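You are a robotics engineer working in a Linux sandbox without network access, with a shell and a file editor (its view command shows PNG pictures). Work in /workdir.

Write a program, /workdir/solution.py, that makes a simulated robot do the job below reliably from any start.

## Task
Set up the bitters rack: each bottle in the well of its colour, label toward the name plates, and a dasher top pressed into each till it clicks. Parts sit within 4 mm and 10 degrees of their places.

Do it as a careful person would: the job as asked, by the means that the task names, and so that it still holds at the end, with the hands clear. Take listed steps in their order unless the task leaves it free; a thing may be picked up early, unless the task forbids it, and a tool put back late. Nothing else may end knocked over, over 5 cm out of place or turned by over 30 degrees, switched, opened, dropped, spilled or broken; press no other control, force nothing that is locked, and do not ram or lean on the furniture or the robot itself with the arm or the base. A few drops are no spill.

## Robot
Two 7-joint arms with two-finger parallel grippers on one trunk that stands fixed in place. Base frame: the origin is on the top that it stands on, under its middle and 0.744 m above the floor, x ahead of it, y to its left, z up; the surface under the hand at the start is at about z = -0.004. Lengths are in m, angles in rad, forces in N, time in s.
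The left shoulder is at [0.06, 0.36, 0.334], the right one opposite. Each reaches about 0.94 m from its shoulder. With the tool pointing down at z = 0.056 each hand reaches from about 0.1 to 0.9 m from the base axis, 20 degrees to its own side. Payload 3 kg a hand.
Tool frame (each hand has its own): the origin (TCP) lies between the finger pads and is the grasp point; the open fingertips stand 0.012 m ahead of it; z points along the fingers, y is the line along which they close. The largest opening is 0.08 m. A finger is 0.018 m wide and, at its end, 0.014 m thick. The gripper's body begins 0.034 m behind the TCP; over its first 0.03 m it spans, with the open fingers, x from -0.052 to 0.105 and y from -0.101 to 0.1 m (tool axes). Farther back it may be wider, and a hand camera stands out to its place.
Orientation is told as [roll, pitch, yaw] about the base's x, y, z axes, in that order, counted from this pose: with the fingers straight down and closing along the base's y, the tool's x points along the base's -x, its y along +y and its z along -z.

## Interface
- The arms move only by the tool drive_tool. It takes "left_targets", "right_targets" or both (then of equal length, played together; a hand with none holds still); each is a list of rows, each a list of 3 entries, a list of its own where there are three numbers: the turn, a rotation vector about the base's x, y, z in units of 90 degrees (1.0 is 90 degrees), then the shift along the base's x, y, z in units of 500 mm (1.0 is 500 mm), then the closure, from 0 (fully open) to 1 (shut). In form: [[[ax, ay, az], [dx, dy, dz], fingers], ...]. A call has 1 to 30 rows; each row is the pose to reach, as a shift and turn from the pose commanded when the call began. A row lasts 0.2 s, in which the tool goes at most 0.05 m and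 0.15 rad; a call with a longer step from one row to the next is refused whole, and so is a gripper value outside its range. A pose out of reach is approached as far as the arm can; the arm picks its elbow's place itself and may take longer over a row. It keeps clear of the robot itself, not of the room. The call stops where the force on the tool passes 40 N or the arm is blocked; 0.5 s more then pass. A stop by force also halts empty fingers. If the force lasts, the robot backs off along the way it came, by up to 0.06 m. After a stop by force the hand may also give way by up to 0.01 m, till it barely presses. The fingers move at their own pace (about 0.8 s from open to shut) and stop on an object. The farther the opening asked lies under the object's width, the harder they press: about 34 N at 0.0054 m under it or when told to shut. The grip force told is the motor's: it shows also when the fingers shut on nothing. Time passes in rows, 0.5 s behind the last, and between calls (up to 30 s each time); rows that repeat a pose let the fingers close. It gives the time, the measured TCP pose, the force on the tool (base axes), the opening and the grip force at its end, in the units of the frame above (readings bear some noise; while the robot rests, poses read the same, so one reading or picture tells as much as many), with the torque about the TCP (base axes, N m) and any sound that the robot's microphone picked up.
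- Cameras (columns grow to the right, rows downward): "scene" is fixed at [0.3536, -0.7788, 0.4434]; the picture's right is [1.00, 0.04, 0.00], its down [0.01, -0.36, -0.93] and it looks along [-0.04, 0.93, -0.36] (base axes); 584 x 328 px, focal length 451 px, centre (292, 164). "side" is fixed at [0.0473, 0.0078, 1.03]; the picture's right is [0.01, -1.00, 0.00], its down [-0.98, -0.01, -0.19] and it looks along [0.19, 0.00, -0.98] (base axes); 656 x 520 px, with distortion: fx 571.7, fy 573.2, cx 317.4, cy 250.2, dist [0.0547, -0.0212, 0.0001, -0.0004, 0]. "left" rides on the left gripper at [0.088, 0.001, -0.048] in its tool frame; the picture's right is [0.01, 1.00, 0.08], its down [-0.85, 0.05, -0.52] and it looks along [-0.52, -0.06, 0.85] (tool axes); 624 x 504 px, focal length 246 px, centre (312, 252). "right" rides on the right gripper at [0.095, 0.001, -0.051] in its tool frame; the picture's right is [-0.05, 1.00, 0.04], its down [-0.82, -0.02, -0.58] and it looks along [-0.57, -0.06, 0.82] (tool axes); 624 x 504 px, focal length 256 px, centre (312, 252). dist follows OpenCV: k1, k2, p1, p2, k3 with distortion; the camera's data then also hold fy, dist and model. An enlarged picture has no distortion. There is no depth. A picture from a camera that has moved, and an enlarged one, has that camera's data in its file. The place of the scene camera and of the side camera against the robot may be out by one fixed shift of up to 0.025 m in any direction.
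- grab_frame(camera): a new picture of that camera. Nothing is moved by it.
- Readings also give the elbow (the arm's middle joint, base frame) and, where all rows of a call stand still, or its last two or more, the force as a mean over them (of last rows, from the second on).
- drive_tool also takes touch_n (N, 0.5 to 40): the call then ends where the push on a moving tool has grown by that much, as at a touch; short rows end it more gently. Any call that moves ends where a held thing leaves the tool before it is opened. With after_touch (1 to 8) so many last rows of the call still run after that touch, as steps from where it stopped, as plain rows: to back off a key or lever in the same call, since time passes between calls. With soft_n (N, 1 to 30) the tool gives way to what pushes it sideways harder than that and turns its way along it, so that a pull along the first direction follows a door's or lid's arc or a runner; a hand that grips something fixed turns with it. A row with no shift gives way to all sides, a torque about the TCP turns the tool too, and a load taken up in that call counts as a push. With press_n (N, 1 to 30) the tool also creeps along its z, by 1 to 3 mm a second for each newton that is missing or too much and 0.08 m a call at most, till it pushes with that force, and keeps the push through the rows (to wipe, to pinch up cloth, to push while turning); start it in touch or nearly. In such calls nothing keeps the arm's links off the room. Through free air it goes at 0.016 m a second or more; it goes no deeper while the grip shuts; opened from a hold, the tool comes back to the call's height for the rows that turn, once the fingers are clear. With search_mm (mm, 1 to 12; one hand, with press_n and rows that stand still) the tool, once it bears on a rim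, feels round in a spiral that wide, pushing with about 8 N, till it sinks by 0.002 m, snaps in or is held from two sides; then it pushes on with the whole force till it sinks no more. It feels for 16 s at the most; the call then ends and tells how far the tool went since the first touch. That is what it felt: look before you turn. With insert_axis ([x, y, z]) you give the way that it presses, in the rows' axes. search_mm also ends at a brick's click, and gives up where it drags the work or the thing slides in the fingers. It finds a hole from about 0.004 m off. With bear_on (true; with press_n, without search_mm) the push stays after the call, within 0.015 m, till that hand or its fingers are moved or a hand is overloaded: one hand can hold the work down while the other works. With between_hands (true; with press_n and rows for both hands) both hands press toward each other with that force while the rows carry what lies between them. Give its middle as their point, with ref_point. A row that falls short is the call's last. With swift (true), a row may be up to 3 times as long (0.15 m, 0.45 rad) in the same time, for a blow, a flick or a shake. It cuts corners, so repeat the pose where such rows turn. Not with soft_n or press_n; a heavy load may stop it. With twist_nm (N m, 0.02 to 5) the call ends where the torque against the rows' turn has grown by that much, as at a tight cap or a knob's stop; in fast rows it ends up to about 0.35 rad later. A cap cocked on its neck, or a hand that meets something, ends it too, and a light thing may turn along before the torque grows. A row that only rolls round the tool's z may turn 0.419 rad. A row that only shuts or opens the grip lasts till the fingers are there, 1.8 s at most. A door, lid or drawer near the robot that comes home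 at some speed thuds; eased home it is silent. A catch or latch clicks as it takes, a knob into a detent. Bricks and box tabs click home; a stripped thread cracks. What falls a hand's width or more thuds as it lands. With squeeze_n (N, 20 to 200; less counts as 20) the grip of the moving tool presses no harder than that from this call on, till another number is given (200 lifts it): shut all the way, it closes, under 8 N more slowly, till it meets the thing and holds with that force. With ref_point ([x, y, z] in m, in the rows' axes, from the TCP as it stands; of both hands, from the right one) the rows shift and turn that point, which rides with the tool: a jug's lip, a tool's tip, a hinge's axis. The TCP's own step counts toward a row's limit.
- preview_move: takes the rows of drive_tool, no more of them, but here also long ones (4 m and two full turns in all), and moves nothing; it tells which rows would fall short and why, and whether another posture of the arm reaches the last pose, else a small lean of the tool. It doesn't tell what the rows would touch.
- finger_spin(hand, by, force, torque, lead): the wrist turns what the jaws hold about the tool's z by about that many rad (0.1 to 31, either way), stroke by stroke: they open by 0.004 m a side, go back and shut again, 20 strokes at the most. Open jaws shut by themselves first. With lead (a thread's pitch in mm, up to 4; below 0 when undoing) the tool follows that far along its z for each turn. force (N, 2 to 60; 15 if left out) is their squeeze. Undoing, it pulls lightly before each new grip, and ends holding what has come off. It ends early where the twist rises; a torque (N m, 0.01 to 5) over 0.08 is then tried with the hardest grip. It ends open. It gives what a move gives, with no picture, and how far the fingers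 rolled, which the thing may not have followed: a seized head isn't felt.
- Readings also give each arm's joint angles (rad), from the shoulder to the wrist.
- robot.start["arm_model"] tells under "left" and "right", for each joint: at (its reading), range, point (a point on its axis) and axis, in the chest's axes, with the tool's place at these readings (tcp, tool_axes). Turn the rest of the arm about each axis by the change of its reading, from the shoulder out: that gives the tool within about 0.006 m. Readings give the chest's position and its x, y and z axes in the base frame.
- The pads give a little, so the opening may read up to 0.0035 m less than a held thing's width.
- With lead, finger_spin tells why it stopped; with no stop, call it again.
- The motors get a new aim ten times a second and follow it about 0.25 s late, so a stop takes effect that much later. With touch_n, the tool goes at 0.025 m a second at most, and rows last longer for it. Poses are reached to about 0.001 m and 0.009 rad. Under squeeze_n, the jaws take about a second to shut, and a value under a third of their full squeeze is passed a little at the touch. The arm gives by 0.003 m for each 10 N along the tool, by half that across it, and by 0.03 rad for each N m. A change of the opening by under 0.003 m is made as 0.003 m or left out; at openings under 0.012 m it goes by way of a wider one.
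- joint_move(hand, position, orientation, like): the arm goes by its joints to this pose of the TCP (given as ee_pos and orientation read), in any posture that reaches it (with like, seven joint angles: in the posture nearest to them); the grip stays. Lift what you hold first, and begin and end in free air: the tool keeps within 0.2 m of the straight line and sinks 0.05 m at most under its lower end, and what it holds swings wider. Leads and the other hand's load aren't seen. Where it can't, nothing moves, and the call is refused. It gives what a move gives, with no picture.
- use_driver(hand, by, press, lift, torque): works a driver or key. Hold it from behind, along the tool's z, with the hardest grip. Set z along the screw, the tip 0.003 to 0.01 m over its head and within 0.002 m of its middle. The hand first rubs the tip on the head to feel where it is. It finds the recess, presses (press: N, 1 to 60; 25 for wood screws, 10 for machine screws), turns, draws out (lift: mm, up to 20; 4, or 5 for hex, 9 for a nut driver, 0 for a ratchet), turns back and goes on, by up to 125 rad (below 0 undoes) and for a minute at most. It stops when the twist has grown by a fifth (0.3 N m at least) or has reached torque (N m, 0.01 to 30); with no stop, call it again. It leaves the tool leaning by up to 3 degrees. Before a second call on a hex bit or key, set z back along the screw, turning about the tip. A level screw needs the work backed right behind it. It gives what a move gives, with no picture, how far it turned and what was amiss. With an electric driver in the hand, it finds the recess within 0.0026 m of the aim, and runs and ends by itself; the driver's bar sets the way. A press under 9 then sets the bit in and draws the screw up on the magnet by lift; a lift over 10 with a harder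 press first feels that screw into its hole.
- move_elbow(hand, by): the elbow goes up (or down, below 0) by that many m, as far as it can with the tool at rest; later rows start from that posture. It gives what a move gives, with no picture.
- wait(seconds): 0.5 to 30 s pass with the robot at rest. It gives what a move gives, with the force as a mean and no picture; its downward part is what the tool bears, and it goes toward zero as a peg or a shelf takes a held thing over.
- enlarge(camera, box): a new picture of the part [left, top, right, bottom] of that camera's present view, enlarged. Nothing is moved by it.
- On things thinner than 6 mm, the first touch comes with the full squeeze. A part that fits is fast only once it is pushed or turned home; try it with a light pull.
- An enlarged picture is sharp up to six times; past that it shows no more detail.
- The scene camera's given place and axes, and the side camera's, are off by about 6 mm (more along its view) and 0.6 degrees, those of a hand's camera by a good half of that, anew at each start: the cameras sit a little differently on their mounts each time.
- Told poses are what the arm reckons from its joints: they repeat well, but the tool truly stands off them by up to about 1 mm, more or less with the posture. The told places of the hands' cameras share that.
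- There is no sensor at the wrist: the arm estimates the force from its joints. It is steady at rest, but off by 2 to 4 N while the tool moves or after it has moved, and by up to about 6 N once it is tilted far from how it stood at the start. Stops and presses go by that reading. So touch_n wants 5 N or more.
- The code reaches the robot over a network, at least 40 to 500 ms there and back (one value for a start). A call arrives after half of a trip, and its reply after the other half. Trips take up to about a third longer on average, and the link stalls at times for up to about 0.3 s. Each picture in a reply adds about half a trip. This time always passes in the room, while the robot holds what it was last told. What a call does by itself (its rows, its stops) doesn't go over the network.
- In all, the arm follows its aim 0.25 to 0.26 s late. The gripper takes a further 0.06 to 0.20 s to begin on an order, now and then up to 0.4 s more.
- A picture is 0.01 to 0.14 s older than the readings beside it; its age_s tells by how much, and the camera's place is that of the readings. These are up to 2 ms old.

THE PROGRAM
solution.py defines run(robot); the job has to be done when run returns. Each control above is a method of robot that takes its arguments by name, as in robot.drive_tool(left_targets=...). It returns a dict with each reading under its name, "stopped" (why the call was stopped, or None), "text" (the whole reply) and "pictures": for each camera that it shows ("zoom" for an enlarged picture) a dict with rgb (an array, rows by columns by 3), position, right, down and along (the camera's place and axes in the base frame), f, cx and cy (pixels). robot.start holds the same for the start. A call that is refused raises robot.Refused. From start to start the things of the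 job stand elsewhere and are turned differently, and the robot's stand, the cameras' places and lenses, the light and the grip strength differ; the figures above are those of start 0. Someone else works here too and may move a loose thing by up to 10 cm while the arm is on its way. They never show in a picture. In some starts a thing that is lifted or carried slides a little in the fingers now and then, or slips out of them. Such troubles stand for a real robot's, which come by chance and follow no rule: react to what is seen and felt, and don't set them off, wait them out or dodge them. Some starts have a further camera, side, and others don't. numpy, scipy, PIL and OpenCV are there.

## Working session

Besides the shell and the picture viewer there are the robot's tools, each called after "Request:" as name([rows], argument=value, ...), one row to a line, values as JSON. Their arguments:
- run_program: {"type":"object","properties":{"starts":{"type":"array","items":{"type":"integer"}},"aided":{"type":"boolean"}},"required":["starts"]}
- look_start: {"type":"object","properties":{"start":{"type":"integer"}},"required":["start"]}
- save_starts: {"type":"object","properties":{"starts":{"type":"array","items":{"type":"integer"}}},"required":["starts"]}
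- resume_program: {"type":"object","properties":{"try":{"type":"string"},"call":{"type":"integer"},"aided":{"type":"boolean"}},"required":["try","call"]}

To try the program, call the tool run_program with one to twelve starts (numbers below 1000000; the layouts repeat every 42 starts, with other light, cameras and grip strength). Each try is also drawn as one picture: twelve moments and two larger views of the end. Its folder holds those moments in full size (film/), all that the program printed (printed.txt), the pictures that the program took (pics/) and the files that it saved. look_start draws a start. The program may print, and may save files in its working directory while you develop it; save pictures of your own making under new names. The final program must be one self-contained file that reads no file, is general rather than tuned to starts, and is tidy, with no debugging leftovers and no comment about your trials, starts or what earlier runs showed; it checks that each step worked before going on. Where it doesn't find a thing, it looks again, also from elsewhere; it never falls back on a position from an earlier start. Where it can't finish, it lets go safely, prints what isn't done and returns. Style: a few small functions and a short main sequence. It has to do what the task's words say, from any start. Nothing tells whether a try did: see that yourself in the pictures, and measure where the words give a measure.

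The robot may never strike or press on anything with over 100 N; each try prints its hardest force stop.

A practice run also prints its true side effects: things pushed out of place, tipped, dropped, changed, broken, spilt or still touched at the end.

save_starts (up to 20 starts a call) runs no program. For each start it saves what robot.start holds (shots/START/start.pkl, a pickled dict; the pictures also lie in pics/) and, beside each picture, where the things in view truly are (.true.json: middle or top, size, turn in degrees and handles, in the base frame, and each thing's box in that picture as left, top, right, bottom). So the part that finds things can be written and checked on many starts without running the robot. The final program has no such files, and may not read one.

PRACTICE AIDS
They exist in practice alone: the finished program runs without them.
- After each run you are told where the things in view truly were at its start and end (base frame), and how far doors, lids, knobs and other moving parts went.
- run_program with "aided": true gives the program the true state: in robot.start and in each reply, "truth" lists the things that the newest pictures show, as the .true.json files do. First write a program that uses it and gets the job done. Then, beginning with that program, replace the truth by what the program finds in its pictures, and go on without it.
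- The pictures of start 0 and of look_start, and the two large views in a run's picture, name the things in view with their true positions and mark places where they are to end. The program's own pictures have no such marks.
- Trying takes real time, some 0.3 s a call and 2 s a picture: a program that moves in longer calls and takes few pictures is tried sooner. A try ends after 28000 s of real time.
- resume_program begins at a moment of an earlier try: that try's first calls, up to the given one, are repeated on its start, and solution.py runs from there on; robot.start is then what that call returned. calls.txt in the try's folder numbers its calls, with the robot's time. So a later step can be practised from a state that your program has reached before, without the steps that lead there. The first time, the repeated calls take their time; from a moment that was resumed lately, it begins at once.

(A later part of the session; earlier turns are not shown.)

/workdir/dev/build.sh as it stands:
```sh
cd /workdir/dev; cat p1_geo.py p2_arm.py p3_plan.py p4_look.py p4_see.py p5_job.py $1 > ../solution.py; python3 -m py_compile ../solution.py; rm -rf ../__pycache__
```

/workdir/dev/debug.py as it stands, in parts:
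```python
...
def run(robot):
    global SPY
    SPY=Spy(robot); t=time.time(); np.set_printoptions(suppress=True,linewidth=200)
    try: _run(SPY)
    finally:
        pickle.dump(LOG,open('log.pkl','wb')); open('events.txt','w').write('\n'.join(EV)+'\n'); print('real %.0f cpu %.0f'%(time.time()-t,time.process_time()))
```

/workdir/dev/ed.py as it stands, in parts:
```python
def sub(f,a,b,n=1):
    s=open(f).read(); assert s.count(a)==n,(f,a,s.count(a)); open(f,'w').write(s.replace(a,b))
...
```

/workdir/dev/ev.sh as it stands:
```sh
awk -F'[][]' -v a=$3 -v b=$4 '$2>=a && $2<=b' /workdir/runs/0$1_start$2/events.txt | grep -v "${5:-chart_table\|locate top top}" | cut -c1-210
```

Request:
run_program(starts=[95,84,93,96,98,99,100,101,102,103,104,105], aided=true)

```text
start 95: the program crashed; ended at 11 s after 5 calls; force stops 0; side effects: none; picture: runs/025_start95/film.png
truly, at the start (base frame, m): bitters rack middle [0.33, -0.034, 0.01], turned 69.0 degrees; orange bitters bottle middle [0.353, 0.235, 0.042], turned -56.0 degrees; celery bitters bottle middle [0.196, 0.082, 0.042], turned -80.0 degrees; cherry bitters bottle middle [0.211, -0.26, 0.042], turned -121.0 degrees; lemon bitters bottle middle [0.437, 0.219, 0.042], turned 127.0 degrees; lavender bitters bottle middle [0.083, -0.108, 0.042], turned -126.0 degrees; dasher top middle [0.222, 0.155, 0.002], turned 176.0 degrees; dasher top middle [0.183, -0.35, 0.002], turned 175.0 degrees; dasher top middle [0.267, 0.204, 0.002], turned 52.0 degrees; dasher top middle [0.435, -0.289, 0.002], turned -143.0 degrees; dasher top middle [0.408, -0.168, 0.002], turned -100.0 degrees; leaflet middle [0.604, -0.047, 0.135], turned -108.0 degrees
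truly, at the end (base frame, m): bitters rack middle [0.33, -0.034, 0.01], turned 69.0 degrees; orange bitters bottle middle [0.353, 0.235, 0.042], turned -56.0 degrees; celery bitters bottle middle [0.196, 0.082, 0.042], turned -80.0 degrees; cherry bitters bottle middle [0.211, -0.26, 0.042], turned -121.0 degrees; lemon bitters bottle middle [0.437, 0.219, 0.042], turned 127.0 degrees; lavender bitters bottle middle [0.083, -0.108, 0.042], turned -126.0 degrees; dasher top middle [0.222, 0.155, 0.002], turned 176.0 degrees; dasher top middle [0.183, -0.35, 0.002], turned 175.0 degrees; dasher top middle [0.267, 0.204, 0.002], turned 52.0 degrees; dasher top middle [0.435, -0.289, 0.002], turned -143.0 degrees; dasher top middle [0.408, -0.168, 0.002], turned -100.0 degrees
[5] real 6 cpu 1
Traceback (most recent call last):
  File "solution.py", line 1581, in run
    try: _run(SPY)
         ~~~~^^^^^
  File "solution.py", line 1516, in run
    attempt(world, rise, stand_back, survey)
    ~~~~~~~^^^^^^^^^^^^^^^^^^^^^^^^^^^^^^^^^
  File "solution.py", line 1506, in attempt
    step(world)
    ~~~~^^^^^^^
  File "solution.py", line 1483, in stand_back
    travel(world, arm, arm.rest)
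    ~~~~~~^^^^^^^^^^^^^^^^^^^^^^
  File "solution.py", line 621, in travel
    lead(world, mover, target)
    ~~~~^^^^^^^^^^^^^^^^^^^^^^
  File "solution.py", line 609, in lead
    if not follow(arm, arm.joints, posture):
           ~~~~~~^^^^^^^^^^^^^^^^^^^^^^^^^^
  File "solution.py", line 601, in follow
    arm.barred += [posture] * strayed
                  ~~~~~~~~~~^~~~~~~~~
TypeError: can't multiply sequence by non-int of type 'numpy.bool'

start 84: the program crashed; ended at 9 s after 5 calls; force stops 0; side effects: none; picture: runs/025_start84/film.png
truly, at the start (base frame, m): bitters rack middle [0.403, -0.018, 0.015], turned -103.0 degrees; orange bitters bottle middle [0.324, 0.339, 0.048], turned -173.0 degrees; celery bitters bottle middle [0.239, -0.256, 0.048], turned -32.0 degrees; cherry bitters bottle middle [0.1, 0.078, 0.048], turned -80.0 degrees; lemon bitters bottle middle [0.377, 0.228, 0.048], turned -62.0 degrees; lavender bitters bottle middle [0.012, -0.129, 0.048], turned 47.0 degrees; dasher top middle [0.262, 0.102, 0.007], turned 40.0 degrees; dasher top middle [0.187, 0.195, 0.007], turned 89.0 degrees; dasher top middle [0.159, 0.118, 0.007], turned -92.0 degrees; dasher top middle [0.087, -0.072, 0.007], turned -158.0 degrees; dasher top middle [0.285, -0.062, 0.007], turned 73.0 degrees; leaflet middle [0.59, -0.052, 0.134], turned -99.0 degrees
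truly, at the end (base frame, m): bitters rack middle [0.403, -0.018, 0.015], turned -103.0 degrees; orange bitters bottle middle [0.324, 0.339, 0.048], turned -173.0 degrees; celery bitters bottle middle [0.239, -0.256, 0.048], turned -32.0 degrees; cherry bitters bottle middle [0.1, 0.078, 0.048], turned -80.0 degrees; lemon bitters bottle middle [0.377, 0.228, 0.048], turned -62.0 degrees; lavender bitters bottle middle [0.012, -0.129, 0.048], turned 47.0 degrees; dasher top middle [0.262, 0.102, 0.007], turned 40.0 degrees; dasher top middle [0.187, 0.195, 0.007], turned 89.0 degrees; dasher top middle [0.159, 0.118, 0.007], turned -92.0 degrees; dasher top middle [0.087, -0.072, 0.007], turned -158.0 degrees; dasher top middle [0.285, -0.062, 0.007], turned 73.0 degrees
[5] real 5 cpu 1
Traceback (most recent call last):
  File "solution.py", line 1581, in run
    try: _run(SPY)
         ~~~~^^^^^
  File "solution.py", line 1516, in run
    attempt(world, rise, stand_back, survey)
    ~~~~~~~^^^^^^^^^^^^^^^^^^^^^^^^^^^^^^^^^
  File "solution.py", line 1506, in attempt
    step(world)
    ~~~~^^^^^^^
  File "solution.py", line 1483, in stand_back
    travel(world, arm, arm.rest)
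    ~~~~~~^^^^^^^^^^^^^^^^^^^^^^
  File "solution.py", line 621, in travel
    lead(world, mover, target)
    ~~~~^^^^^^^^^^^^^^^^^^^^^^
  File "solution.py", line 609, in lead
    if not follow(arm, arm.joints, posture):
           ~~~~~~^^^^^^^^^^^^^^^^^^^^^^^^^^
  File "solution.py", line 601, in follow
    arm.barred += [posture] * strayed
                  ~~~~~~~~~~^~~~~~~~~
TypeError: can't multiply sequence by non-int of type 'numpy.bool'

start 93: the program crashed; ended at 12 s after 5 calls; force stops 0; side effects: none; picture: runs/025_start93/film.png
truly, at the start (base frame, m): bitters rack middle [0.459, 0.126, 0.009], turned -94.0 degrees; orange bitters bottle middle [0.289, 0.295, 0.041], turned 9.0 degrees; celery bitters bottle middle [0.542, 0.368, 0.041], turned -13.0 degrees; cherry bitters bottle middle [0.339, 0.073, 0.041], turned -67.0 degrees; lemon bitters bottle middle [0.328, 0.38, 0.041], turned 67.0 degrees; lavender bitters bottle middle [0.291, -0.149, 0.041], turned 129.0 degrees; dasher top middle [0.173, -0.208, 0.001], turned -139.0 degrees; dasher top middle [0.08, -0.014, 0.001], turned -129.0 degrees; dasher top middle [0.175, 0.077, 0.001], turned 112.0 degrees; dasher top middle [0.356, 0.009, 0.001], turned -9.0 degrees; dasher top middle [0.243, -0.059, 0.001], turned -11.0 degrees; leaflet middle [0.69, 0.094, 0.115], turned -104.0 degrees; dasher block middle [0.264, 0.089, -0.002], turned -114.0 degrees
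truly, at the end (base frame, m): bitters rack middle [0.459, 0.126, 0.009], turned -94.0 degrees; orange bitters bottle middle [0.289, 0.295, 0.041], turned 9.0 degrees; celery bitters bottle middle [0.542, 0.368, 0.041], turned -13.0 degrees; cherry bitters bottle middle [0.339, 0.073, 0.041], turned -67.0 degrees; lemon bitters bottle middle [0.328, 0.38, 0.041], turned 67.0 degrees; lavender bitters bottle middle [0.291, -0.149, 0.041], turned 129.0 degrees; dasher top middle [0.173, -0.208, 0.001], turned -139.0 degrees; dasher top middle [0.08, -0.014, 0.001], turned -129.0 degrees; dasher top middle [0.175, 0.077, 0.001], turned 112.0 degrees; dasher top middle [0.356, 0.009, 0.001], turned -9.0 degrees; dasher top middle [0.243, -0.059, 0.001], turned -11.0 degrees
[5] real 6 cpu 1
Traceback (most recent call last):
  File "solution.py", line 1581, in run
    try: _run(SPY)
         ~~~~^^^^^
  File "solution.py", line 1516, in run
    attempt(world, rise, stand_back, survey)
    ~~~~~~~^^^^^^^^^^^^^^^^^^^^^^^^^^^^^^^^^
  File "solution.py", line 1506, in attempt
    step(world)
    ~~~~^^^^^^^
  File "solution.py", line 1483, in stand_back
    travel(world, arm, arm.rest)
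    ~~~~~~^^^^^^^^^^^^^^^^^^^^^^
  File "solution.py", line 621, in travel
    lead(world, mover, target)
    ~~~~^^^^^^^^^^^^^^^^^^^^^^
  File "solution.py", line 609, in lead
    if not follow(arm, arm.joints, posture):
           ~~~~~~^^^^^^^^^^^^^^^^^^^^^^^^^^
  File "solution.py", line 601, in follow
    arm.barred += [posture] * strayed
                  ~~~~~~~~~~^~~~~~~~~
TypeError: can't multiply sequence by non-int of type 'numpy.bool'

start 96: the program crashed; ended at 12 s after 5 calls; force stops 0; side effects: none; picture: runs/025_start96/film.png
truly, at the start (base frame, m): bitters rack middle [0.399, 0.087, 0.015], turned -84.0 degrees; orange bitters bottle middle [0.131, -0.051, 0.049], turned 131.0 degrees; celery bitters bottle middle [0.212, 0.362, 0.049], turned 88.0 degrees; cherry bitters bottle middle [0.467, 0.349, 0.049], turned 21.0 degrees; lemon bitters bottle middle [0.312, -0.195, 0.049], turned 11.0 degrees; lavender bitters bottle middle [0.09, 0.142, 0.049], turned -46.0 degrees; dasher top middle [0.494, 0.083, 0.007], turned 71.0 degrees; dasher top middle [0.121, -0.248, 0.007], turned 26.0 degrees; dasher top middle [0.172, -0.139, 0.007], turned 112.0 degrees; dasher top middle [0.253, 0.26, 0.007], turned -175.0 degrees; dasher top middle [0.278, 0.141, 0.007], turned 38.0 degrees; leaflet middle [0.692, 0.129, 0.123], turned -92.0 degrees; dasher block middle [0.264, -0.026, 0.004], turned -92.0 degrees
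truly, at the end (base frame, m): bitters rack middle [0.399, 0.087, 0.015], turned -84.0 degrees; orange bitters bottle middle [0.131, -0.051, 0.049], turned 131.0 degrees; celery bitters bottle middle [0.212, 0.362, 0.049], turned 88.0 degrees; cherry bitters bottle middle [0.467, 0.349, 0.049], turned 21.0 degrees; lemon bitters bottle middle [0.312, -0.195, 0.049], turned 11.0 degrees; lavender bitters bottle middle [0.09, 0.142, 0.049], turned -46.0 degrees; dasher top middle [0.494, 0.083, 0.007], turned 71.0 degrees; dasher top middle [0.121, -0.248, 0.007], turned 26.0 degrees; dasher top middle [0.172, -0.139, 0.007], turned 112.0 degrees; dasher top middle [0.253, 0.26, 0.007], turned -175.0 degrees; dasher top middle [0.278, 0.141, 0.007], turned 38.0 degrees
[5] real 6 cpu 1
Traceback (most recent call last):
  File "solution.py", line 1581, in run
    try: _run(SPY)
         ~~~~^^^^^
  File "solution.py", line 1516, in run
    attempt(world, rise, stand_back, survey)
    ~~~~~~~^^^^^^^^^^^^^^^^^^^^^^^^^^^^^^^^^
  File "solution.py", line 1506, in attempt
    step(world)
    ~~~~^^^^^^^
  File "solution.py", line 1483, in stand_back
    travel(world, arm, arm.rest)
    ~~~~~~^^^^^^^^^^^^^^^^^^^^^^
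  File "solution.py", line 621, in travel
    lead(world, mover, target)
    ~~~~^^^^^^^^^^^^^^^^^^^^^^
  File "solution.py", line 609, in lead
    if not follow(arm, arm.joints, posture):
           ~~~~~~^^^^^^^^^^^^^^^^^^^^^^^^^^
  File "solution.py", line 601, in follow
    arm.barred += [posture] * strayed
                  ~~~~~~~~~~^~~~~~~~~
TypeError: can't multiply sequence by non-int of type 'numpy.bool'

start 98: the program crashed; ended at 10 s after 5 calls; force stops 0; side effects: none; picture: runs/025_start98/film.png
truly, at the start (base frame, m): bitters rack middle [0.381, 0.113, 0.015], turned -89.0 degrees; orange bitters bottle middle [0.319, -0.116, 0.049], turned -66.0 degrees; celery bitters bottle middle [0.303, 0.343, 0.049], turned 168.0 degrees; cherry bitters bottle middle [0.096, -0.182, 0.049], turned -110.0 degrees; lemon bitters bottle middle [0.281, 0.248, 0.049], turned 45.0 degrees; lavender bitters bottle middle [0.398, 0.368, 0.049], turned -4.0 degrees; dasher top middle [0.16, 0.109, 0.007], turned 27.0 degrees; dasher top middle [0.166, 0.01, 0.007], turned 120.0 degrees; dasher top middle [0.256, -0.104, 0.007], turned 61.0 degrees; dasher top middle [0.289, 0.069, 0.007], turned -50.0 degrees; dasher top middle [0.487, 0.117, 0.007], turned 143.0 degrees; leaflet middle [0.649, 0.072, 0.121], turned -112.0 degrees; dasher block middle [0.249, 0.074, 0.004], turned -104.0 degrees
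truly, at the end (base frame, m): bitters rack middle [0.381, 0.113, 0.015], turned -89.0 degrees; orange bitters bottle middle [0.319, -0.116, 0.049], turned -66.0 degrees; celery bitters bottle middle [0.303, 0.343, 0.049], turned 168.0 degrees; cherry bitters bottle middle [0.096, -0.182, 0.049], turned -110.0 degrees; lemon bitters bottle middle [0.281, 0.248, 0.049], turned 45.0 degrees; lavender bitters bottle middle [0.398, 0.368, 0.049], turned -4.0 degrees; dasher top middle [0.16, 0.109, 0.007], turned 27.0 degrees; dasher top middle [0.166, 0.01, 0.007], turned 120.0 degrees; dasher top middle [0.256, -0.104, 0.007], turned 61.0 degrees; dasher top middle [0.289, 0.069, 0.007], turned -50.0 degrees; dasher top middle [0.487, 0.117, 0.007], turned 143.0 degrees
[5] real 5 cpu 1
Traceback (most recent call last):
  File "solution.py", line 1581, in run
    try: _run(SPY)
         ~~~~^^^^^
  File "solution.py", line 1516, in run
    attempt(world, rise, stand_back, survey)
    ~~~~~~~^^^^^^^^^^^^^^^^^^^^^^^^^^^^^^^^^
  File "solution.py", line 1506, in attempt
    step(world)
    ~~~~^^^^^^^
  File "solution.py", line 1483, in stand_back
    travel(world, arm, arm.rest)
    ~~~~~~^^^^^^^^^^^^^^^^^^^^^^
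  File "solution.py", line 621, in travel
    lead(world, mover, target)
    ~~~~^^^^^^^^^^^^^^^^^^^^^^
  File "solution.py", line 609, in lead
    if not follow(arm, arm.joints, posture):
           ~~~~~~^^^^^^^^^^^^^^^^^^^^^^^^^^
  File "solution.py", line 601, in follow
    arm.barred += [posture] * strayed
                  ~~~~~~~~~~^~~~~~~~~
TypeError: can't multiply sequence by non-int of type 'numpy.bool'

start 99: the program crashed; ended at 10 s after 5 calls; force stops 0; side effects: none; picture: runs/025_start99/film.png
truly, at the start (base frame, m): bitters rack middle [0.387, 0.115, 0.019], turned -4.0 degrees; orange bitters bottle middle [0.515, -0.138, 0.052], turned -108.0 degrees; celery bitters bottle middle [0.253, 0.276, 0.052], turned -129.0 degrees; cherry bitters bottle middle [0.399, 0.207, 0.052], turned 5.0 degrees; lemon bitters bottle middle [0.541, 0.2, 0.052], turned -33.0 degrees; lavender bitters bottle middle [0.353, -0.063, 0.052], turned -173.0 degrees; dasher top middle [0.416, -0.085, 0.01], turned 124.0 degrees; dasher top middle [0.49, -0.247, 0.01], turned -20.0 degrees; dasher top middle [0.373, -0.241, 0.01], turned -91.0 degrees; dasher top middle [0.139, -0.071, 0.01], turned -105.0 degrees; dasher top middle [0.299, -0.28, 0.01], turned -4.0 degrees; leaflet middle [0.697, 0.009, 0.138], turned -87.0 degrees; dasher block middle [0.298, -0.127, 0.008], turned -83.0 degrees
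truly, at the end (base frame, m): bitters rack middle [0.387, 0.115, 0.019], turned -4.0 degrees; orange bitters bottle middle [0.515, -0.138, 0.052], turned -108.0 degrees; celery bitters bottle middle [0.253, 0.276, 0.052], turned -129.0 degrees; cherry bitters bottle middle [0.399, 0.207, 0.052], turned 5.0 degrees; lemon bitters bottle middle [0.541, 0.2, 0.052], turned -33.0 degrees; lavender bitters bottle middle [0.353, -0.063, 0.052], turned -173.0 degrees; dasher top middle [0.416, -0.085, 0.01], turned 124.0 degrees; dasher top middle [0.49, -0.247, 0.01], turned -20.0 degrees; dasher top middle [0.373, -0.241, 0.01], turned -91.0 degrees; dasher top middle [0.139, -0.071, 0.01], turned -105.0 degrees; dasher top middle [0.299, -0.28, 0.01], turned -4.0 degrees
[5] real 5 cpu 1
Traceback (most recent call last):
  File "solution.py", line 1581, in run
    try: _run(SPY)
         ~~~~^^^^^
  File "solution.py", line 1516, in run
    attempt(world, rise, stand_back, survey)
    ~~~~~~~^^^^^^^^^^^^^^^^^^^^^^^^^^^^^^^^^
  File "solution.py", line 1506, in attempt
    step(world)
    ~~~~^^^^^^^
  File "solution.py", line 1483, in stand_back
    travel(world, arm, arm.rest)
    ~~~~~~^^^^^^^^^^^^^^^^^^^^^^
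  File "solution.py", line 621, in travel
    lead(world, mover, target)
    ~~~~^^^^^^^^^^^^^^^^^^^^^^
  File "solution.py", line 609, in lead
    if not follow(arm, arm.joints, posture):
           ~~~~~~^^^^^^^^^^^^^^^^^^^^^^^^^^
  File "solution.py", line 601, in follow
    arm.barred += [posture] * strayed
                  ~~~~~~~~~~^~~~~~~~~
TypeError: can't multiply sequence by non-int of type 'numpy.bool'

start 100: the program crashed; ended at 9 s after 5 calls; force stops 0; side effects: none; picture: runs/025_start100/film.png
truly, at the start (base frame, m): bitters rack middle [0.446, 0.29, 0.014], turned -73.0 degrees; orange bitters bottle middle [0.349, 0.542, 0.047], turned -112.0 degrees; celery bitters bottle middle [0.341, -0.248, 0.047], turned 66.0 degrees; cherry bitters bottle middle [0.246, 0.439, 0.047], turned -135.0 degrees; lemon bitters bottle middle [0.123, -0.035, 0.047], turned -72.0 degrees; lavender bitters bottle middle [0.262, 0.623, 0.047], turned 164.0 degrees; dasher top middle [0.373, 0.001, 0.006], turned -5.0 degrees; dasher top middle [0.258, 0.493, 0.006], turned -52.0 degrees; dasher top middle [0.292, 0.31, 0.006], turned -28.0 degrees; dasher top middle [0.193, 0.348, 0.006], turned -138.0 degrees; dasher top middle [0.269, -0.093, 0.006], turned -24.0 degrees; leaflet middle [0.676, 0.218, 0.132], turned -93.0 degrees; dasher block middle [0.25, 0.139, 0.004], turned -92.0 degrees
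truly, at the end (base frame, m): bitters rack middle [0.446, 0.29, 0.014], turned -73.0 degrees; orange bitters bottle middle [0.349, 0.542, 0.047], turned -112.0 degrees; celery bitters bottle middle [0.341, -0.248, 0.047], turned 66.0 degrees; cherry bitters bottle middle [0.246, 0.439, 0.047], turned -135.0 degrees; lemon bitters bottle middle [0.123, -0.035, 0.047], turned -72.0 degrees; lavender bitters bottle middle [0.262, 0.623, 0.047], turned 164.0 degrees; dasher top middle [0.373, 0.001, 0.006], turned -5.0 degrees; dasher top middle [0.258, 0.493, 0.006], turned -52.0 degrees; dasher top middle [0.292, 0.31, 0.006], turned -28.0 degrees; dasher top middle [0.193, 0.348, 0.006], turned -138.0 degrees; dasher top middle [0.269, -0.093, 0.006], turned -24.0 degrees; leaflet middle [0.676, 0.218, 0.132], turned -93.0 degrees
[5] real 4 cpu 1
Traceback (most recent call last):
  File "solution.py", line 1581, in run
    try: _run(SPY)
         ~~~~^^^^^
  File "solution.py", line 1516, in run
    attempt(world, rise, stand_back, survey)
    ~~~~~~~^^^^^^^^^^^^^^^^^^^^^^^^^^^^^^^^^
  File "solution.py", line 1506, in attempt
    step(world)
    ~~~~^^^^^^^
  File "solution.py", line 1483, in stand_back
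    travel(world, arm, arm.rest)
    ~~~~~~^^^^^^^^^^^^^^^^^^^^^^
  File "solution.py", line 621, in travel
    lead(world, mover, target)
    ~~~~^^^^^^^^^^^^^^^^^^^^^^
  File "solution.py", line 609, in lead
    if not follow(arm, arm.joints, posture):
           ~~~~~~^^^^^^^^^^^^^^^^^^^^^^^^^^
  File "solution.py", line 601, in follow
    arm.barred += [posture] * strayed
                  ~~~~~~~~~~^~~~~~~~~
TypeError: can't multiply sequence by non-int of type 'numpy.bool'

start 101: the program crashed; ended at 13 s after 5 calls; force stops 0; side effects: none; picture: runs/025_start101/film.png
truly, at the start (base frame, m): bitters rack middle [0.401, -0.18, 0.013], turned -70.0 degrees; orange bitters bottle middle [0.24, -0.473, 0.044], turned -79.0 degrees; celery bitters bottle middle [0.198, 0.193, 0.044], turned 92.0 degrees; cherry bitters bottle middle [0.339, -0.601, 0.044], turned 174.0 degrees; lemon bitters bottle middle [0.321, 0.115, 0.044], turned 94.0 degrees; lavender bitters bottle middle [0.203, -0.065, 0.044], turned 126.0 degrees; dasher top middle [0.334, -0.45, 0.005], turned -97.0 degrees; dasher top middle [0.231, -0.156, 0.005], turned -49.0 degrees; dasher top middle [0.469, -0.07, 0.005], turned 148.0 degrees; dasher top middle [0.534, -0.357, 0.004], turned 32.0 degrees; dasher top middle [0.377, -0.414, 0.005], turned -96.0 degrees; leaflet middle [0.617, -0.068, 0.117], turned -80.0 degrees; dasher block middle [0.279, -0.295, 0.002], turned -64.0 degrees
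truly, at the end (base frame, m): bitters rack middle [0.401, -0.18, 0.013], turned -70.0 degrees; orange bitters bottle middle [0.24, -0.473, 0.044], turned -79.0 degrees; celery bitters bottle middle [0.198, 0.193, 0.044], turned 92.0 degrees; cherry bitters bottle middle [0.339, -0.601, 0.044], turned 174.0 degrees; lemon bitters bottle middle [0.321, 0.115, 0.044], turned 94.0 degrees; lavender bitters bottle middle [0.203, -0.065, 0.044], turned 126.0 degrees; dasher top middle [0.334, -0.45, 0.005], turned -97.0 degrees; dasher top middle [0.231, -0.156, 0.005], turned -49.0 degrees; dasher top middle [0.469, -0.07, 0.005], turned 148.0 degrees; dasher top middle [0.534, -0.357, 0.004], turned 32.0 degrees; dasher top middle [0.377, -0.414, 0.005], turned -96.0 degrees
[5] real 6 cpu 1
Traceback (most recent call last):
  File "solution.py", line 1581, in run
    try: _run(SPY)
         ~~~~^^^^^
  File "solution.py", line 1516, in run
    attempt(world, rise, stand_back, survey)
    ~~~~~~~^^^^^^^^^^^^^^^^^^^^^^^^^^^^^^^^^
  File "solution.py", line 1506, in attempt
    step(world)
    ~~~~^^^^^^^
  File "solution.py", line 1483, in stand_back
    travel(world, arm, arm.rest)
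    ~~~~~~^^^^^^^^^^^^^^^^^^^^^^
  File "solution.py", line 621, in travel
    lead(world, mover, target)
    ~~~~^^^^^^^^^^^^^^^^^^^^^^
  File "solution.py", line 609, in lead
    if not follow(arm, arm.joints, posture):
           ~~~~~~^^^^^^^^^^^^^^^^^^^^^^^^^^
  File "solution.py", line 601, in follow
    arm.barred += [posture] * strayed
                  ~~~~~~~~~~^~~~~~~~~
TypeError: can't multiply sequence by non-int of type 'numpy.bool'

start 102: the program crashed; ended at 11 s after 5 calls; force stops 0; side effects: none; picture: runs/025_start102/film.png
truly, at the start (base frame, m): bitters rack middle [0.517, 0.099, 0.01], turned 88.0 degrees; orange bitters bottle middle [0.327, -0.141, 0.043], turned 23.0 degrees; celery bitters bottle middle [0.366, 0.33, 0.043], turned -56.0 degrees; cherry bitters bottle middle [0.323, 0.255, 0.043], turned -67.0 degrees; lemon bitters bottle middle [0.183, -0.258, 0.043], turned 45.0 degrees; lavender bitters bottle middle [0.333, 0.423, 0.043], turned 56.0 degrees; dasher top middle [0.245, -0.139, 0.002], turned 59.0 degrees; dasher top middle [0.227, 0.089, 0.002], turned -92.0 degrees; dasher top middle [0.157, -0.067, 0.002], turned 21.0 degrees; dasher top middle [0.338, -0.254, 0.002], turned -128.0 degrees; dasher top middle [0.359, 0.125, 0.002], turned 137.0 degrees; leaflet middle [0.686, -0.067, 0.124], turned -100.0 degrees; dasher block middle [0.287, 0.036, 0.012], turned -96.0 degrees
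truly, at the end (base frame, m): bitters rack middle [0.517, 0.099, 0.01], turned 88.0 degrees; orange bitters bottle middle [0.327, -0.141, 0.043], turned 23.0 degrees; celery bitters bottle middle [0.366, 0.33, 0.043], turned -56.0 degrees; cherry bitters bottle middle [0.323, 0.255, 0.043], turned -67.0 degrees; lemon bitters bottle middle [0.183, -0.258, 0.043], turned 45.0 degrees; lavender bitters bottle middle [0.333, 0.423, 0.043], turned 56.0 degrees; dasher top middle [0.245, -0.139, 0.002], turned 59.0 degrees; dasher top middle [0.227, 0.089, 0.002], turned -92.0 degrees; dasher top middle [0.157, -0.067, 0.002], turned 21.0 degrees; dasher top middle [0.338, -0.254, 0.002], turned -128.0 degrees; dasher top middle [0.359, 0.125, 0.002], turned 137.0 degrees
[5] real 5 cpu 1
Traceback (most recent call last):
  File "solution.py", line 1581, in run
    try: _run(SPY)
         ~~~~^^^^^
  File "solution.py", line 1516, in run
    attempt(world, rise, stand_back, survey)
    ~~~~~~~^^^^^^^^^^^^^^^^^^^^^^^^^^^^^^^^^
  File "solution.py", line 1506, in attempt
    step(world)
    ~~~~^^^^^^^
  File "solution.py", line 1483, in stand_back
    travel(world, arm, arm.rest)
    ~~~~~~^^^^^^^^^^^^^^^^^^^^^^
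  File "solution.py", line 621, in travel
    lead(world, mover, target)
    ~~~~^^^^^^^^^^^^^^^^^^^^^^
  File "solution.py", line 609, in lead
    if not follow(arm, arm.joints, posture):
           ~~~~~~^^^^^^^^^^^^^^^^^^^^^^^^^^
  File "solution.py", line 601, in follow
    arm.barred += [posture] * strayed
                  ~~~~~~~~~~^~~~~~~~~
TypeError: can't multiply sequence by non-int of type 'numpy.bool'

start 103: the program crashed; ended at 10 s after 5 calls; force stops 0; side effects: none; picture: runs/025_start103/film.png
truly, at the start (base frame, m): bitters rack middle [0.384, 0.105, 0.012], turned -87.0 degrees; orange bitters bottle middle [0.334, -0.186, 0.044], turned -46.0 degrees; celery bitters bottle middle [0.27, 0.271, 0.044], turned 58.0 degrees; cherry bitters bottle middle [0.502, 0.486, 0.044], turned 151.0 degrees; lemon bitters bottle middle [0.351, -0.262, 0.044], turned 107.0 degrees; lavender bitters bottle middle [0.273, 0.361, 0.044], turned 82.0 degrees; dasher top middle [0.178, 0.092, 0.003], turned -80.0 degrees; dasher top middle [0.527, 0.302, 0.003], turned 173.0 degrees; dasher top middle [0.315, -0.127, 0.003], turned -16.0 degrees; dasher top middle [0.247, -0.09, 0.003], turned -46.0 degrees; dasher top middle [0.505, 0.143, 0.003], turned -93.0 degrees; leaflet middle [0.675, 0.073, 0.115], turned -91.0 degrees; dasher block middle [0.262, 0.099, 0.001], turned -90.0 degrees
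truly, at the end (base frame, m): bitters rack middle [0.384, 0.105, 0.012], turned -87.0 degrees; orange bitters bottle middle [0.334, -0.186, 0.044], turned -46.0 degrees; celery bitters bottle middle [0.27, 0.271, 0.044], turned 58.0 degrees; cherry bitters bottle middle [0.502, 0.486, 0.044], turned 151.0 degrees; lemon bitters bottle middle [0.351, -0.262, 0.044], turned 107.0 degrees; lavender bitters bottle middle [0.273, 0.361, 0.044], turned 82.0 degrees; dasher top middle [0.178, 0.092, 0.003], turned -80.0 degrees; dasher top middle [0.527, 0.302, 0.003], turned 173.0 degrees; dasher top middle [0.315, -0.127, 0.003], turned -16.0 degrees; dasher top middle [0.247, -0.09, 0.003], turned -46.0 degrees; dasher top middle [0.505, 0.143, 0.003], turned -93.0 degrees
[5] real 5 cpu 1
Traceback (most recent call last):
  File "solution.py", line 1581, in run
    try: _run(SPY)
         ~~~~^^^^^
  File "solution.py", line 1516, in run
    attempt(world, rise, stand_back, survey)
    ~~~~~~~^^^^^^^^^^^^^^^^^^^^^^^^^^^^^^^^^
  File "solution.py", line 1506, in attempt
    step(world)
    ~~~~^^^^^^^
  File "solution.py", line 1483, in stand_back
    travel(world, arm, arm.rest)
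    ~~~~~~^^^^^^^^^^^^^^^^^^^^^^
  File "solution.py", line 621, in travel
    lead(world, mover, target)
    ~~~~^^^^^^^^^^^^^^^^^^^^^^
  File "solution.py", line 609, in lead
    if not follow(arm, arm.joints, posture):
           ~~~~~~^^^^^^^^^^^^^^^^^^^^^^^^^^
  File "solution.py", line 601, in follow
    arm.barred += [posture] * strayed
                  ~~~~~~~~~~^~~~~~~~~
TypeError: can't multiply sequence by non-int of type 'numpy.bool'

start 104: the program crashed; ended at 11 s after 5 calls; force stops 0; side effects: none; picture: runs/025_start104/film.png
truly, at the start (base frame, m): bitters rack middle [0.436, -0.067, 0.013], turned 113.0 degrees; orange bitters bottle middle [0.191, 0.072, 0.046], turned 121.0 degrees; celery bitters bottle middle [0.216, 0.217, 0.046], turned 78.0 degrees; cherry bitters bottle middle [0.29, 0.227, 0.046], turned -122.0 degrees; lemon bitters bottle middle [0.502, -0.357, 0.046], turned -50.0 degrees; lavender bitters bottle middle [0.245, -0.249, 0.046], turned -105.0 degrees; dasher top middle [0.325, 0.148, 0.004], turned 91.0 degrees; dasher top middle [0.171, -0.047, 0.004], turned 75.0 degrees; dasher top middle [0.152, -0.121, 0.004], turned -160.0 degrees; dasher top middle [0.287, -0.354, 0.004], turned 4.0 degrees; dasher top middle [0.29, -0.166, 0.004], turned 15.0 degrees; leaflet middle [0.645, 0.0, 0.131], turned -88.0 degrees; dasher block middle [0.242, -0.085, 0.002], turned -87.0 degrees
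truly, at the end (base frame, m): bitters rack middle [0.436, -0.067, 0.013], turned 113.0 degrees; orange bitters bottle middle [0.191, 0.072, 0.046], turned 121.0 degrees; celery bitters bottle middle [0.216, 0.217, 0.046], turned 78.0 degrees; cherry bitters bottle middle [0.29, 0.227, 0.046], turned -122.0 degrees; lemon bitters bottle middle [0.502, -0.357, 0.046], turned -50.0 degrees; lavender bitters bottle middle [0.245, -0.249, 0.046], turned -105.0 degrees; dasher top middle [0.325, 0.148, 0.004], turned 91.0 degrees; dasher top middle [0.171, -0.047, 0.004], turned 75.0 degrees; dasher top middle [0.152, -0.121, 0.004], turned -160.0 degrees; dasher top middle [0.287, -0.354, 0.004], turned 4.0 degrees; dasher top middle [0.29, -0.166, 0.004], turned 15.0 degrees
[5] real 5 cpu 1
Traceback (most recent call last):
  File "solution.py", line 1581, in run
    try: _run(SPY)
         ~~~~^^^^^
  File "solution.py", line 1516, in run
    attempt(world, rise, stand_back, survey)
    ~~~~~~~^^^^^^^^^^^^^^^^^^^^^^^^^^^^^^^^^
  File "solution.py", line 1506, in attempt
    step(world)
    ~~~~^^^^^^^
  File "solution.py", line 1483, in stand_back
    travel(world, arm, arm.rest)
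    ~~~~~~^^^^^^^^^^^^^^^^^^^^^^
  File "solution.py", line 621, in travel
    lead(world, mover, target)
    ~~~~^^^^^^^^^^^^^^^^^^^^^^
  File "solution.py", line 609, in lead
    if not follow(arm, arm.joints, posture):
           ~~~~~~^^^^^^^^^^^^^^^^^^^^^^^^^^
  File "solution.py", line 601, in follow
    arm.barred += [posture] * strayed
                  ~~~~~~~~~~^~~~~~~~~
TypeError: can't multiply sequence by non-int of type 'numpy.bool'

start 105: the program crashed; ended at 12 s after 5 calls; force stops 0; side effects: none; picture: runs/025_start105/film.png
truly, at the start (base frame, m): bitters rack middle [0.359, 0.008, 0.011], turned -109.0 degrees; orange bitters bottle middle [0.228, 0.139, 0.044], turned -59.0 degrees; celery bitters bottle middle [0.17, 0.269, 0.044], turned -127.0 degrees; cherry bitters bottle middle [0.235, -0.384, 0.044], turned -143.0 degrees; lemon bitters bottle middle [0.338, 0.283, 0.044], turned -15.0 degrees; lavender bitters bottle middle [0.12, -0.201, 0.044], turned -124.0 degrees; dasher top middle [0.252, -0.281, 0.002], turned 96.0 degrees; dasher top middle [0.232, 0.056, 0.002], turned 100.0 degrees; dasher top middle [0.334, -0.352, 0.002], turned -102.0 degrees; dasher top middle [0.337, -0.208, 0.002], turned 35.0 degrees; dasher top middle [0.024, -0.213, 0.002], turned 81.0 degrees; leaflet middle [0.58, -0.1, 0.127], turned -87.0 degrees
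truly, at the end (base frame, m): bitters rack middle [0.359, 0.008, 0.011], turned -109.0 degrees; orange bitters bottle middle [0.228, 0.139, 0.044], turned -59.0 degrees; celery bitters bottle middle [0.17, 0.269, 0.044], turned -127.0 degrees; cherry bitters bottle middle [0.235, -0.384, 0.044], turned -143.0 degrees; lemon bitters bottle middle [0.338, 0.283, 0.044], turned -15.0 degrees; lavender bitters bottle middle [0.12, -0.201, 0.044], turned -124.0 degrees; dasher top middle [0.252, -0.281, 0.002], turned 96.0 degrees; dasher top middle [0.232, 0.056, 0.002], turned 100.0 degrees; dasher top middle [0.334, -0.352, 0.002], turned -102.0 degrees; dasher top middle [0.337, -0.208, 0.002], turned 35.0 degrees; dasher top middle [0.024, -0.213, 0.002], turned 81.0 degrees
[5] real 6 cpu 1
Traceback (most recent call last):
  File "solution.py", line 1581, in run
    try: _run(SPY)
         ~~~~^^^^^
  File "solution.py", line 1516, in run
    attempt(world, rise, stand_back, survey)
    ~~~~~~~^^^^^^^^^^^^^^^^^^^^^^^^^^^^^^^^^
  File "solution.py", line 1506, in attempt
    step(world)
    ~~~~^^^^^^^
  File "solution.py", line 1483, in stand_back
    travel(world, arm, arm.rest)
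    ~~~~~~^^^^^^^^^^^^^^^^^^^^^^
  File "solution.py", line 621, in travel
    lead(world, mover, target)
    ~~~~^^^^^^^^^^^^^^^^^^^^^^
  File "solution.py", line 609, in lead
    if not follow(arm, arm.joints, posture):
           ~~~~~~^^^^^^^^^^^^^^^^^^^^^^^^^^
  File "solution.py", line 601, in follow
    arm.barred += [posture] * strayed
                  ~~~~~~~~~~^~~~~~~~~
TypeError: can't multiply sequence by non-int of type 'numpy.bool'
```

```bash
cd /workdir/dev; python3 - <<'E'
from ed import *
sub('p3_plan.py','''    arm.barred += [posture] * strayed
''','''    if strayed:
        arm.barred.append(posture)
''')
E
cat > mock.py <<'E'
from lib import *
import lib
class R:
    class Refused(Exception): pass
    start=start(0); S=dict(start); n=0
    def joint_move(s,hand,position,orientation,like):
        s.n+=1; q=np.array(like)+(s.n%7==0)*np.array([.25,0,-.25,0,0,0,0])
        s.S=dict(s.S,**{hand+'_ee_pos':position,hand+'_orientation':orientation,hand+'_joint angles':q.tolist(),'stopped':None}); return s.S
    def drive_tool(s,**k): return dict(s.S,stopped=None)
    def preview_move(s,**k): return {'text':''}
    def grab_frame(s,camera): return s.start
    def enlarge(s,camera,box): return {'pictures':{'zoom':s.start['pictures'][camera]}}
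lib.MOST_SETBACKS=2
run(R())
E
OMP_NUM_THREADS=1 python3 mock.py 2>&1 | tail -14; sh build.sh debug.py; rm -rf ../runs/025_*/log.pkl
```

```text
Setback: the lavender bottle is not where it seemed to be.
Setback: the cherry bottle is not where it seemed to be.
Not done: the orange bottle is not in its well.
Not done: the orange bottle has no top clicked in.
Not done: the celery bottle is not in its well.
Not done: the celery bottle has no top clicked in.
Not done: the cherry bottle is not in its well.
Not done: the cherry bottle has no top clicked in.
Not done: the lemon bottle is not in its well.
Not done: the lemon bottle has no top clicked in.
Not done: the lavender bottle is not in its well.
Not done: the lavender bottle has no top clicked in.
```

Request:
run_program(starts=[95,86], aided=true)

```text
start 95: the program ran to its end; ended at 1317 s after 568 calls; force stops 0; side effects: none; picture: runs/026_start95/film.png
truly, at the start (base frame, m): bitters rack middle [0.33, -0.034, 0.01], turned 69.0 degrees; orange bitters bottle middle [0.353, 0.235, 0.042], turned -56.0 degrees; celery bitters bottle middle [0.196, 0.082, 0.042], turned -80.0 degrees; cherry bitters bottle middle [0.211, -0.26, 0.042], turned -121.0 degrees; lemon bitters bottle middle [0.437, 0.219, 0.042], turned 127.0 degrees; lavender bitters bottle middle [0.083, -0.108, 0.042], turned -126.0 degrees; dasher top middle [0.222, 0.155, 0.002], turned 176.0 degrees; dasher top middle [0.183, -0.35, 0.002], turned 175.0 degrees; dasher top middle [0.267, 0.204, 0.002], turned 52.0 degrees; dasher top middle [0.435, -0.289, 0.002], turned -143.0 degrees; dasher top middle [0.408, -0.168, 0.002], turned -100.0 degrees; leaflet middle [0.604, -0.047, 0.135], turned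 -108.0 degrees
truly, at the end (base frame, m): bitters rack middle [0.33, -0.034, 0.01], turned 69.0 degrees; orange bitters bottle middle [0.269, -0.156, 0.055], turned 69.0 degrees; celery bitters bottle middle [0.294, -0.092, 0.055], turned 69.0 degrees; cherry bitters bottle middle [0.319, -0.029, 0.055], turned 69.0 degrees; lemon bitters bottle middle [0.343, 0.032, 0.055], turned 69.0 degrees; lavender bitters bottle middle [0.367, 0.095, 0.055], turned 68.0 degrees; dasher top middle [0.367, 0.095, 0.113], turned 39.0 degrees; dasher top middle [0.269, -0.156, 0.113], turned -59.0 degrees; dasher top middle [0.319, -0.029, 0.113], turned 29.0 degrees; dasher top middle [0.294, -0.092, 0.113], turned -40.0 degrees; dasher top middle [0.343, 0.032, 0.113], turned -86.0 degrees
[211] Setback: the left arm fell short of its goal.
[564] real 1111 cpu 242

start 86: the program ran to its end; ended at 994 s after 504 calls; force stops 0; side effects: none; picture: runs/026_start86/film.png
truly, at the start (base frame, m): bitters rack middle [0.478, 0.056, 0.009], turned 103.0 degrees; orange bitters bottle middle [0.055, 0.228, 0.041], turned 11.0 degrees; celery bitters bottle middle [0.302, 0.161, 0.041], turned -135.0 degrees; cherry bitters bottle middle [0.283, -0.319, 0.041], turned 115.0 degrees; lemon bitters bottle middle [0.188, 0.288, 0.041], turned -65.0 degrees; lavender bitters bottle middle [0.402, -0.205, 0.041], turned 86.0 degrees; dasher top middle [0.434, -0.126, 0.001], turned -47.0 degrees; dasher top middle [0.209, -0.161, 0.001], turned 177.0 degrees; dasher top middle [0.396, -0.375, 0.001], turned 11.0 degrees; dasher top middle [0.332, 0.036, 0.001], turned 11.0 degrees; dasher top middle [0.471, -0.204, 0.001], turned 171.0 degrees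; leaflet middle [0.681, 0.002, 0.124], turned -77.0 degrees; dasher block middle [0.282, -0.055, -0.002], turned -78.0 degrees
truly, at the end (base frame, m): bitters rack middle [0.478, 0.056, 0.009], turned 103.0 degrees; orange bitters bottle middle [0.495, -0.076, 0.054], turned 103.0 degrees; celery bitters bottle middle [0.481, -0.011, 0.054], turned 103.0 degrees; cherry bitters bottle middle [0.466, 0.054, 0.054], turned 103.0 degrees; lemon bitters bottle middle [0.45, 0.118, 0.054], turned 102.0 degrees; lavender bitters bottle middle [0.435, 0.183, 0.054], turned 103.0 degrees; dasher top middle [0.45, 0.118, 0.112], turned 69.0 degrees; dasher top middle [0.435, 0.183, 0.112], turned 64.0 degrees; dasher top middle [0.466, 0.054, 0.112], turned -35.0 degrees; dasher top middle [0.495, -0.076, 0.112], turned -48.0 degrees; dasher top middle [0.481, -0.011, 0.112], turned -44.0 degrees
[502] real 912 cpu 221
```

```bash
cd /workdir/dev; sh ev.sh 26 95 195 213
```

```text
[196] lower [0.0, -0.3, -0.1]
[204] locate bottle lemon bottle 0.72 [ 0.5 -1.2  0. ] [ 0.   0.  -0.6]
[206] locate bottle lavender bottle 0.65 [-0.6 -0.1  0. ] [ 0.  0. 54.]
[210] REFUSED joint_move it found no way there; nothing moved [ 1.32  0.17  0.47  2.15 -0.39  1.17  1.65] [0.447, 0.105, 0.445, 2.456, -0.241, 0.838, -0.344]
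[211] glide off 1.99 0.384 [ 1.32  0.17  0.47  2.15 -0.39  1.17  1.65] [ 0.45  0.1   0.44  2.46 -0.24  0.84 -0.34]
[211] Setback: the left arm fell short of its goal.
```

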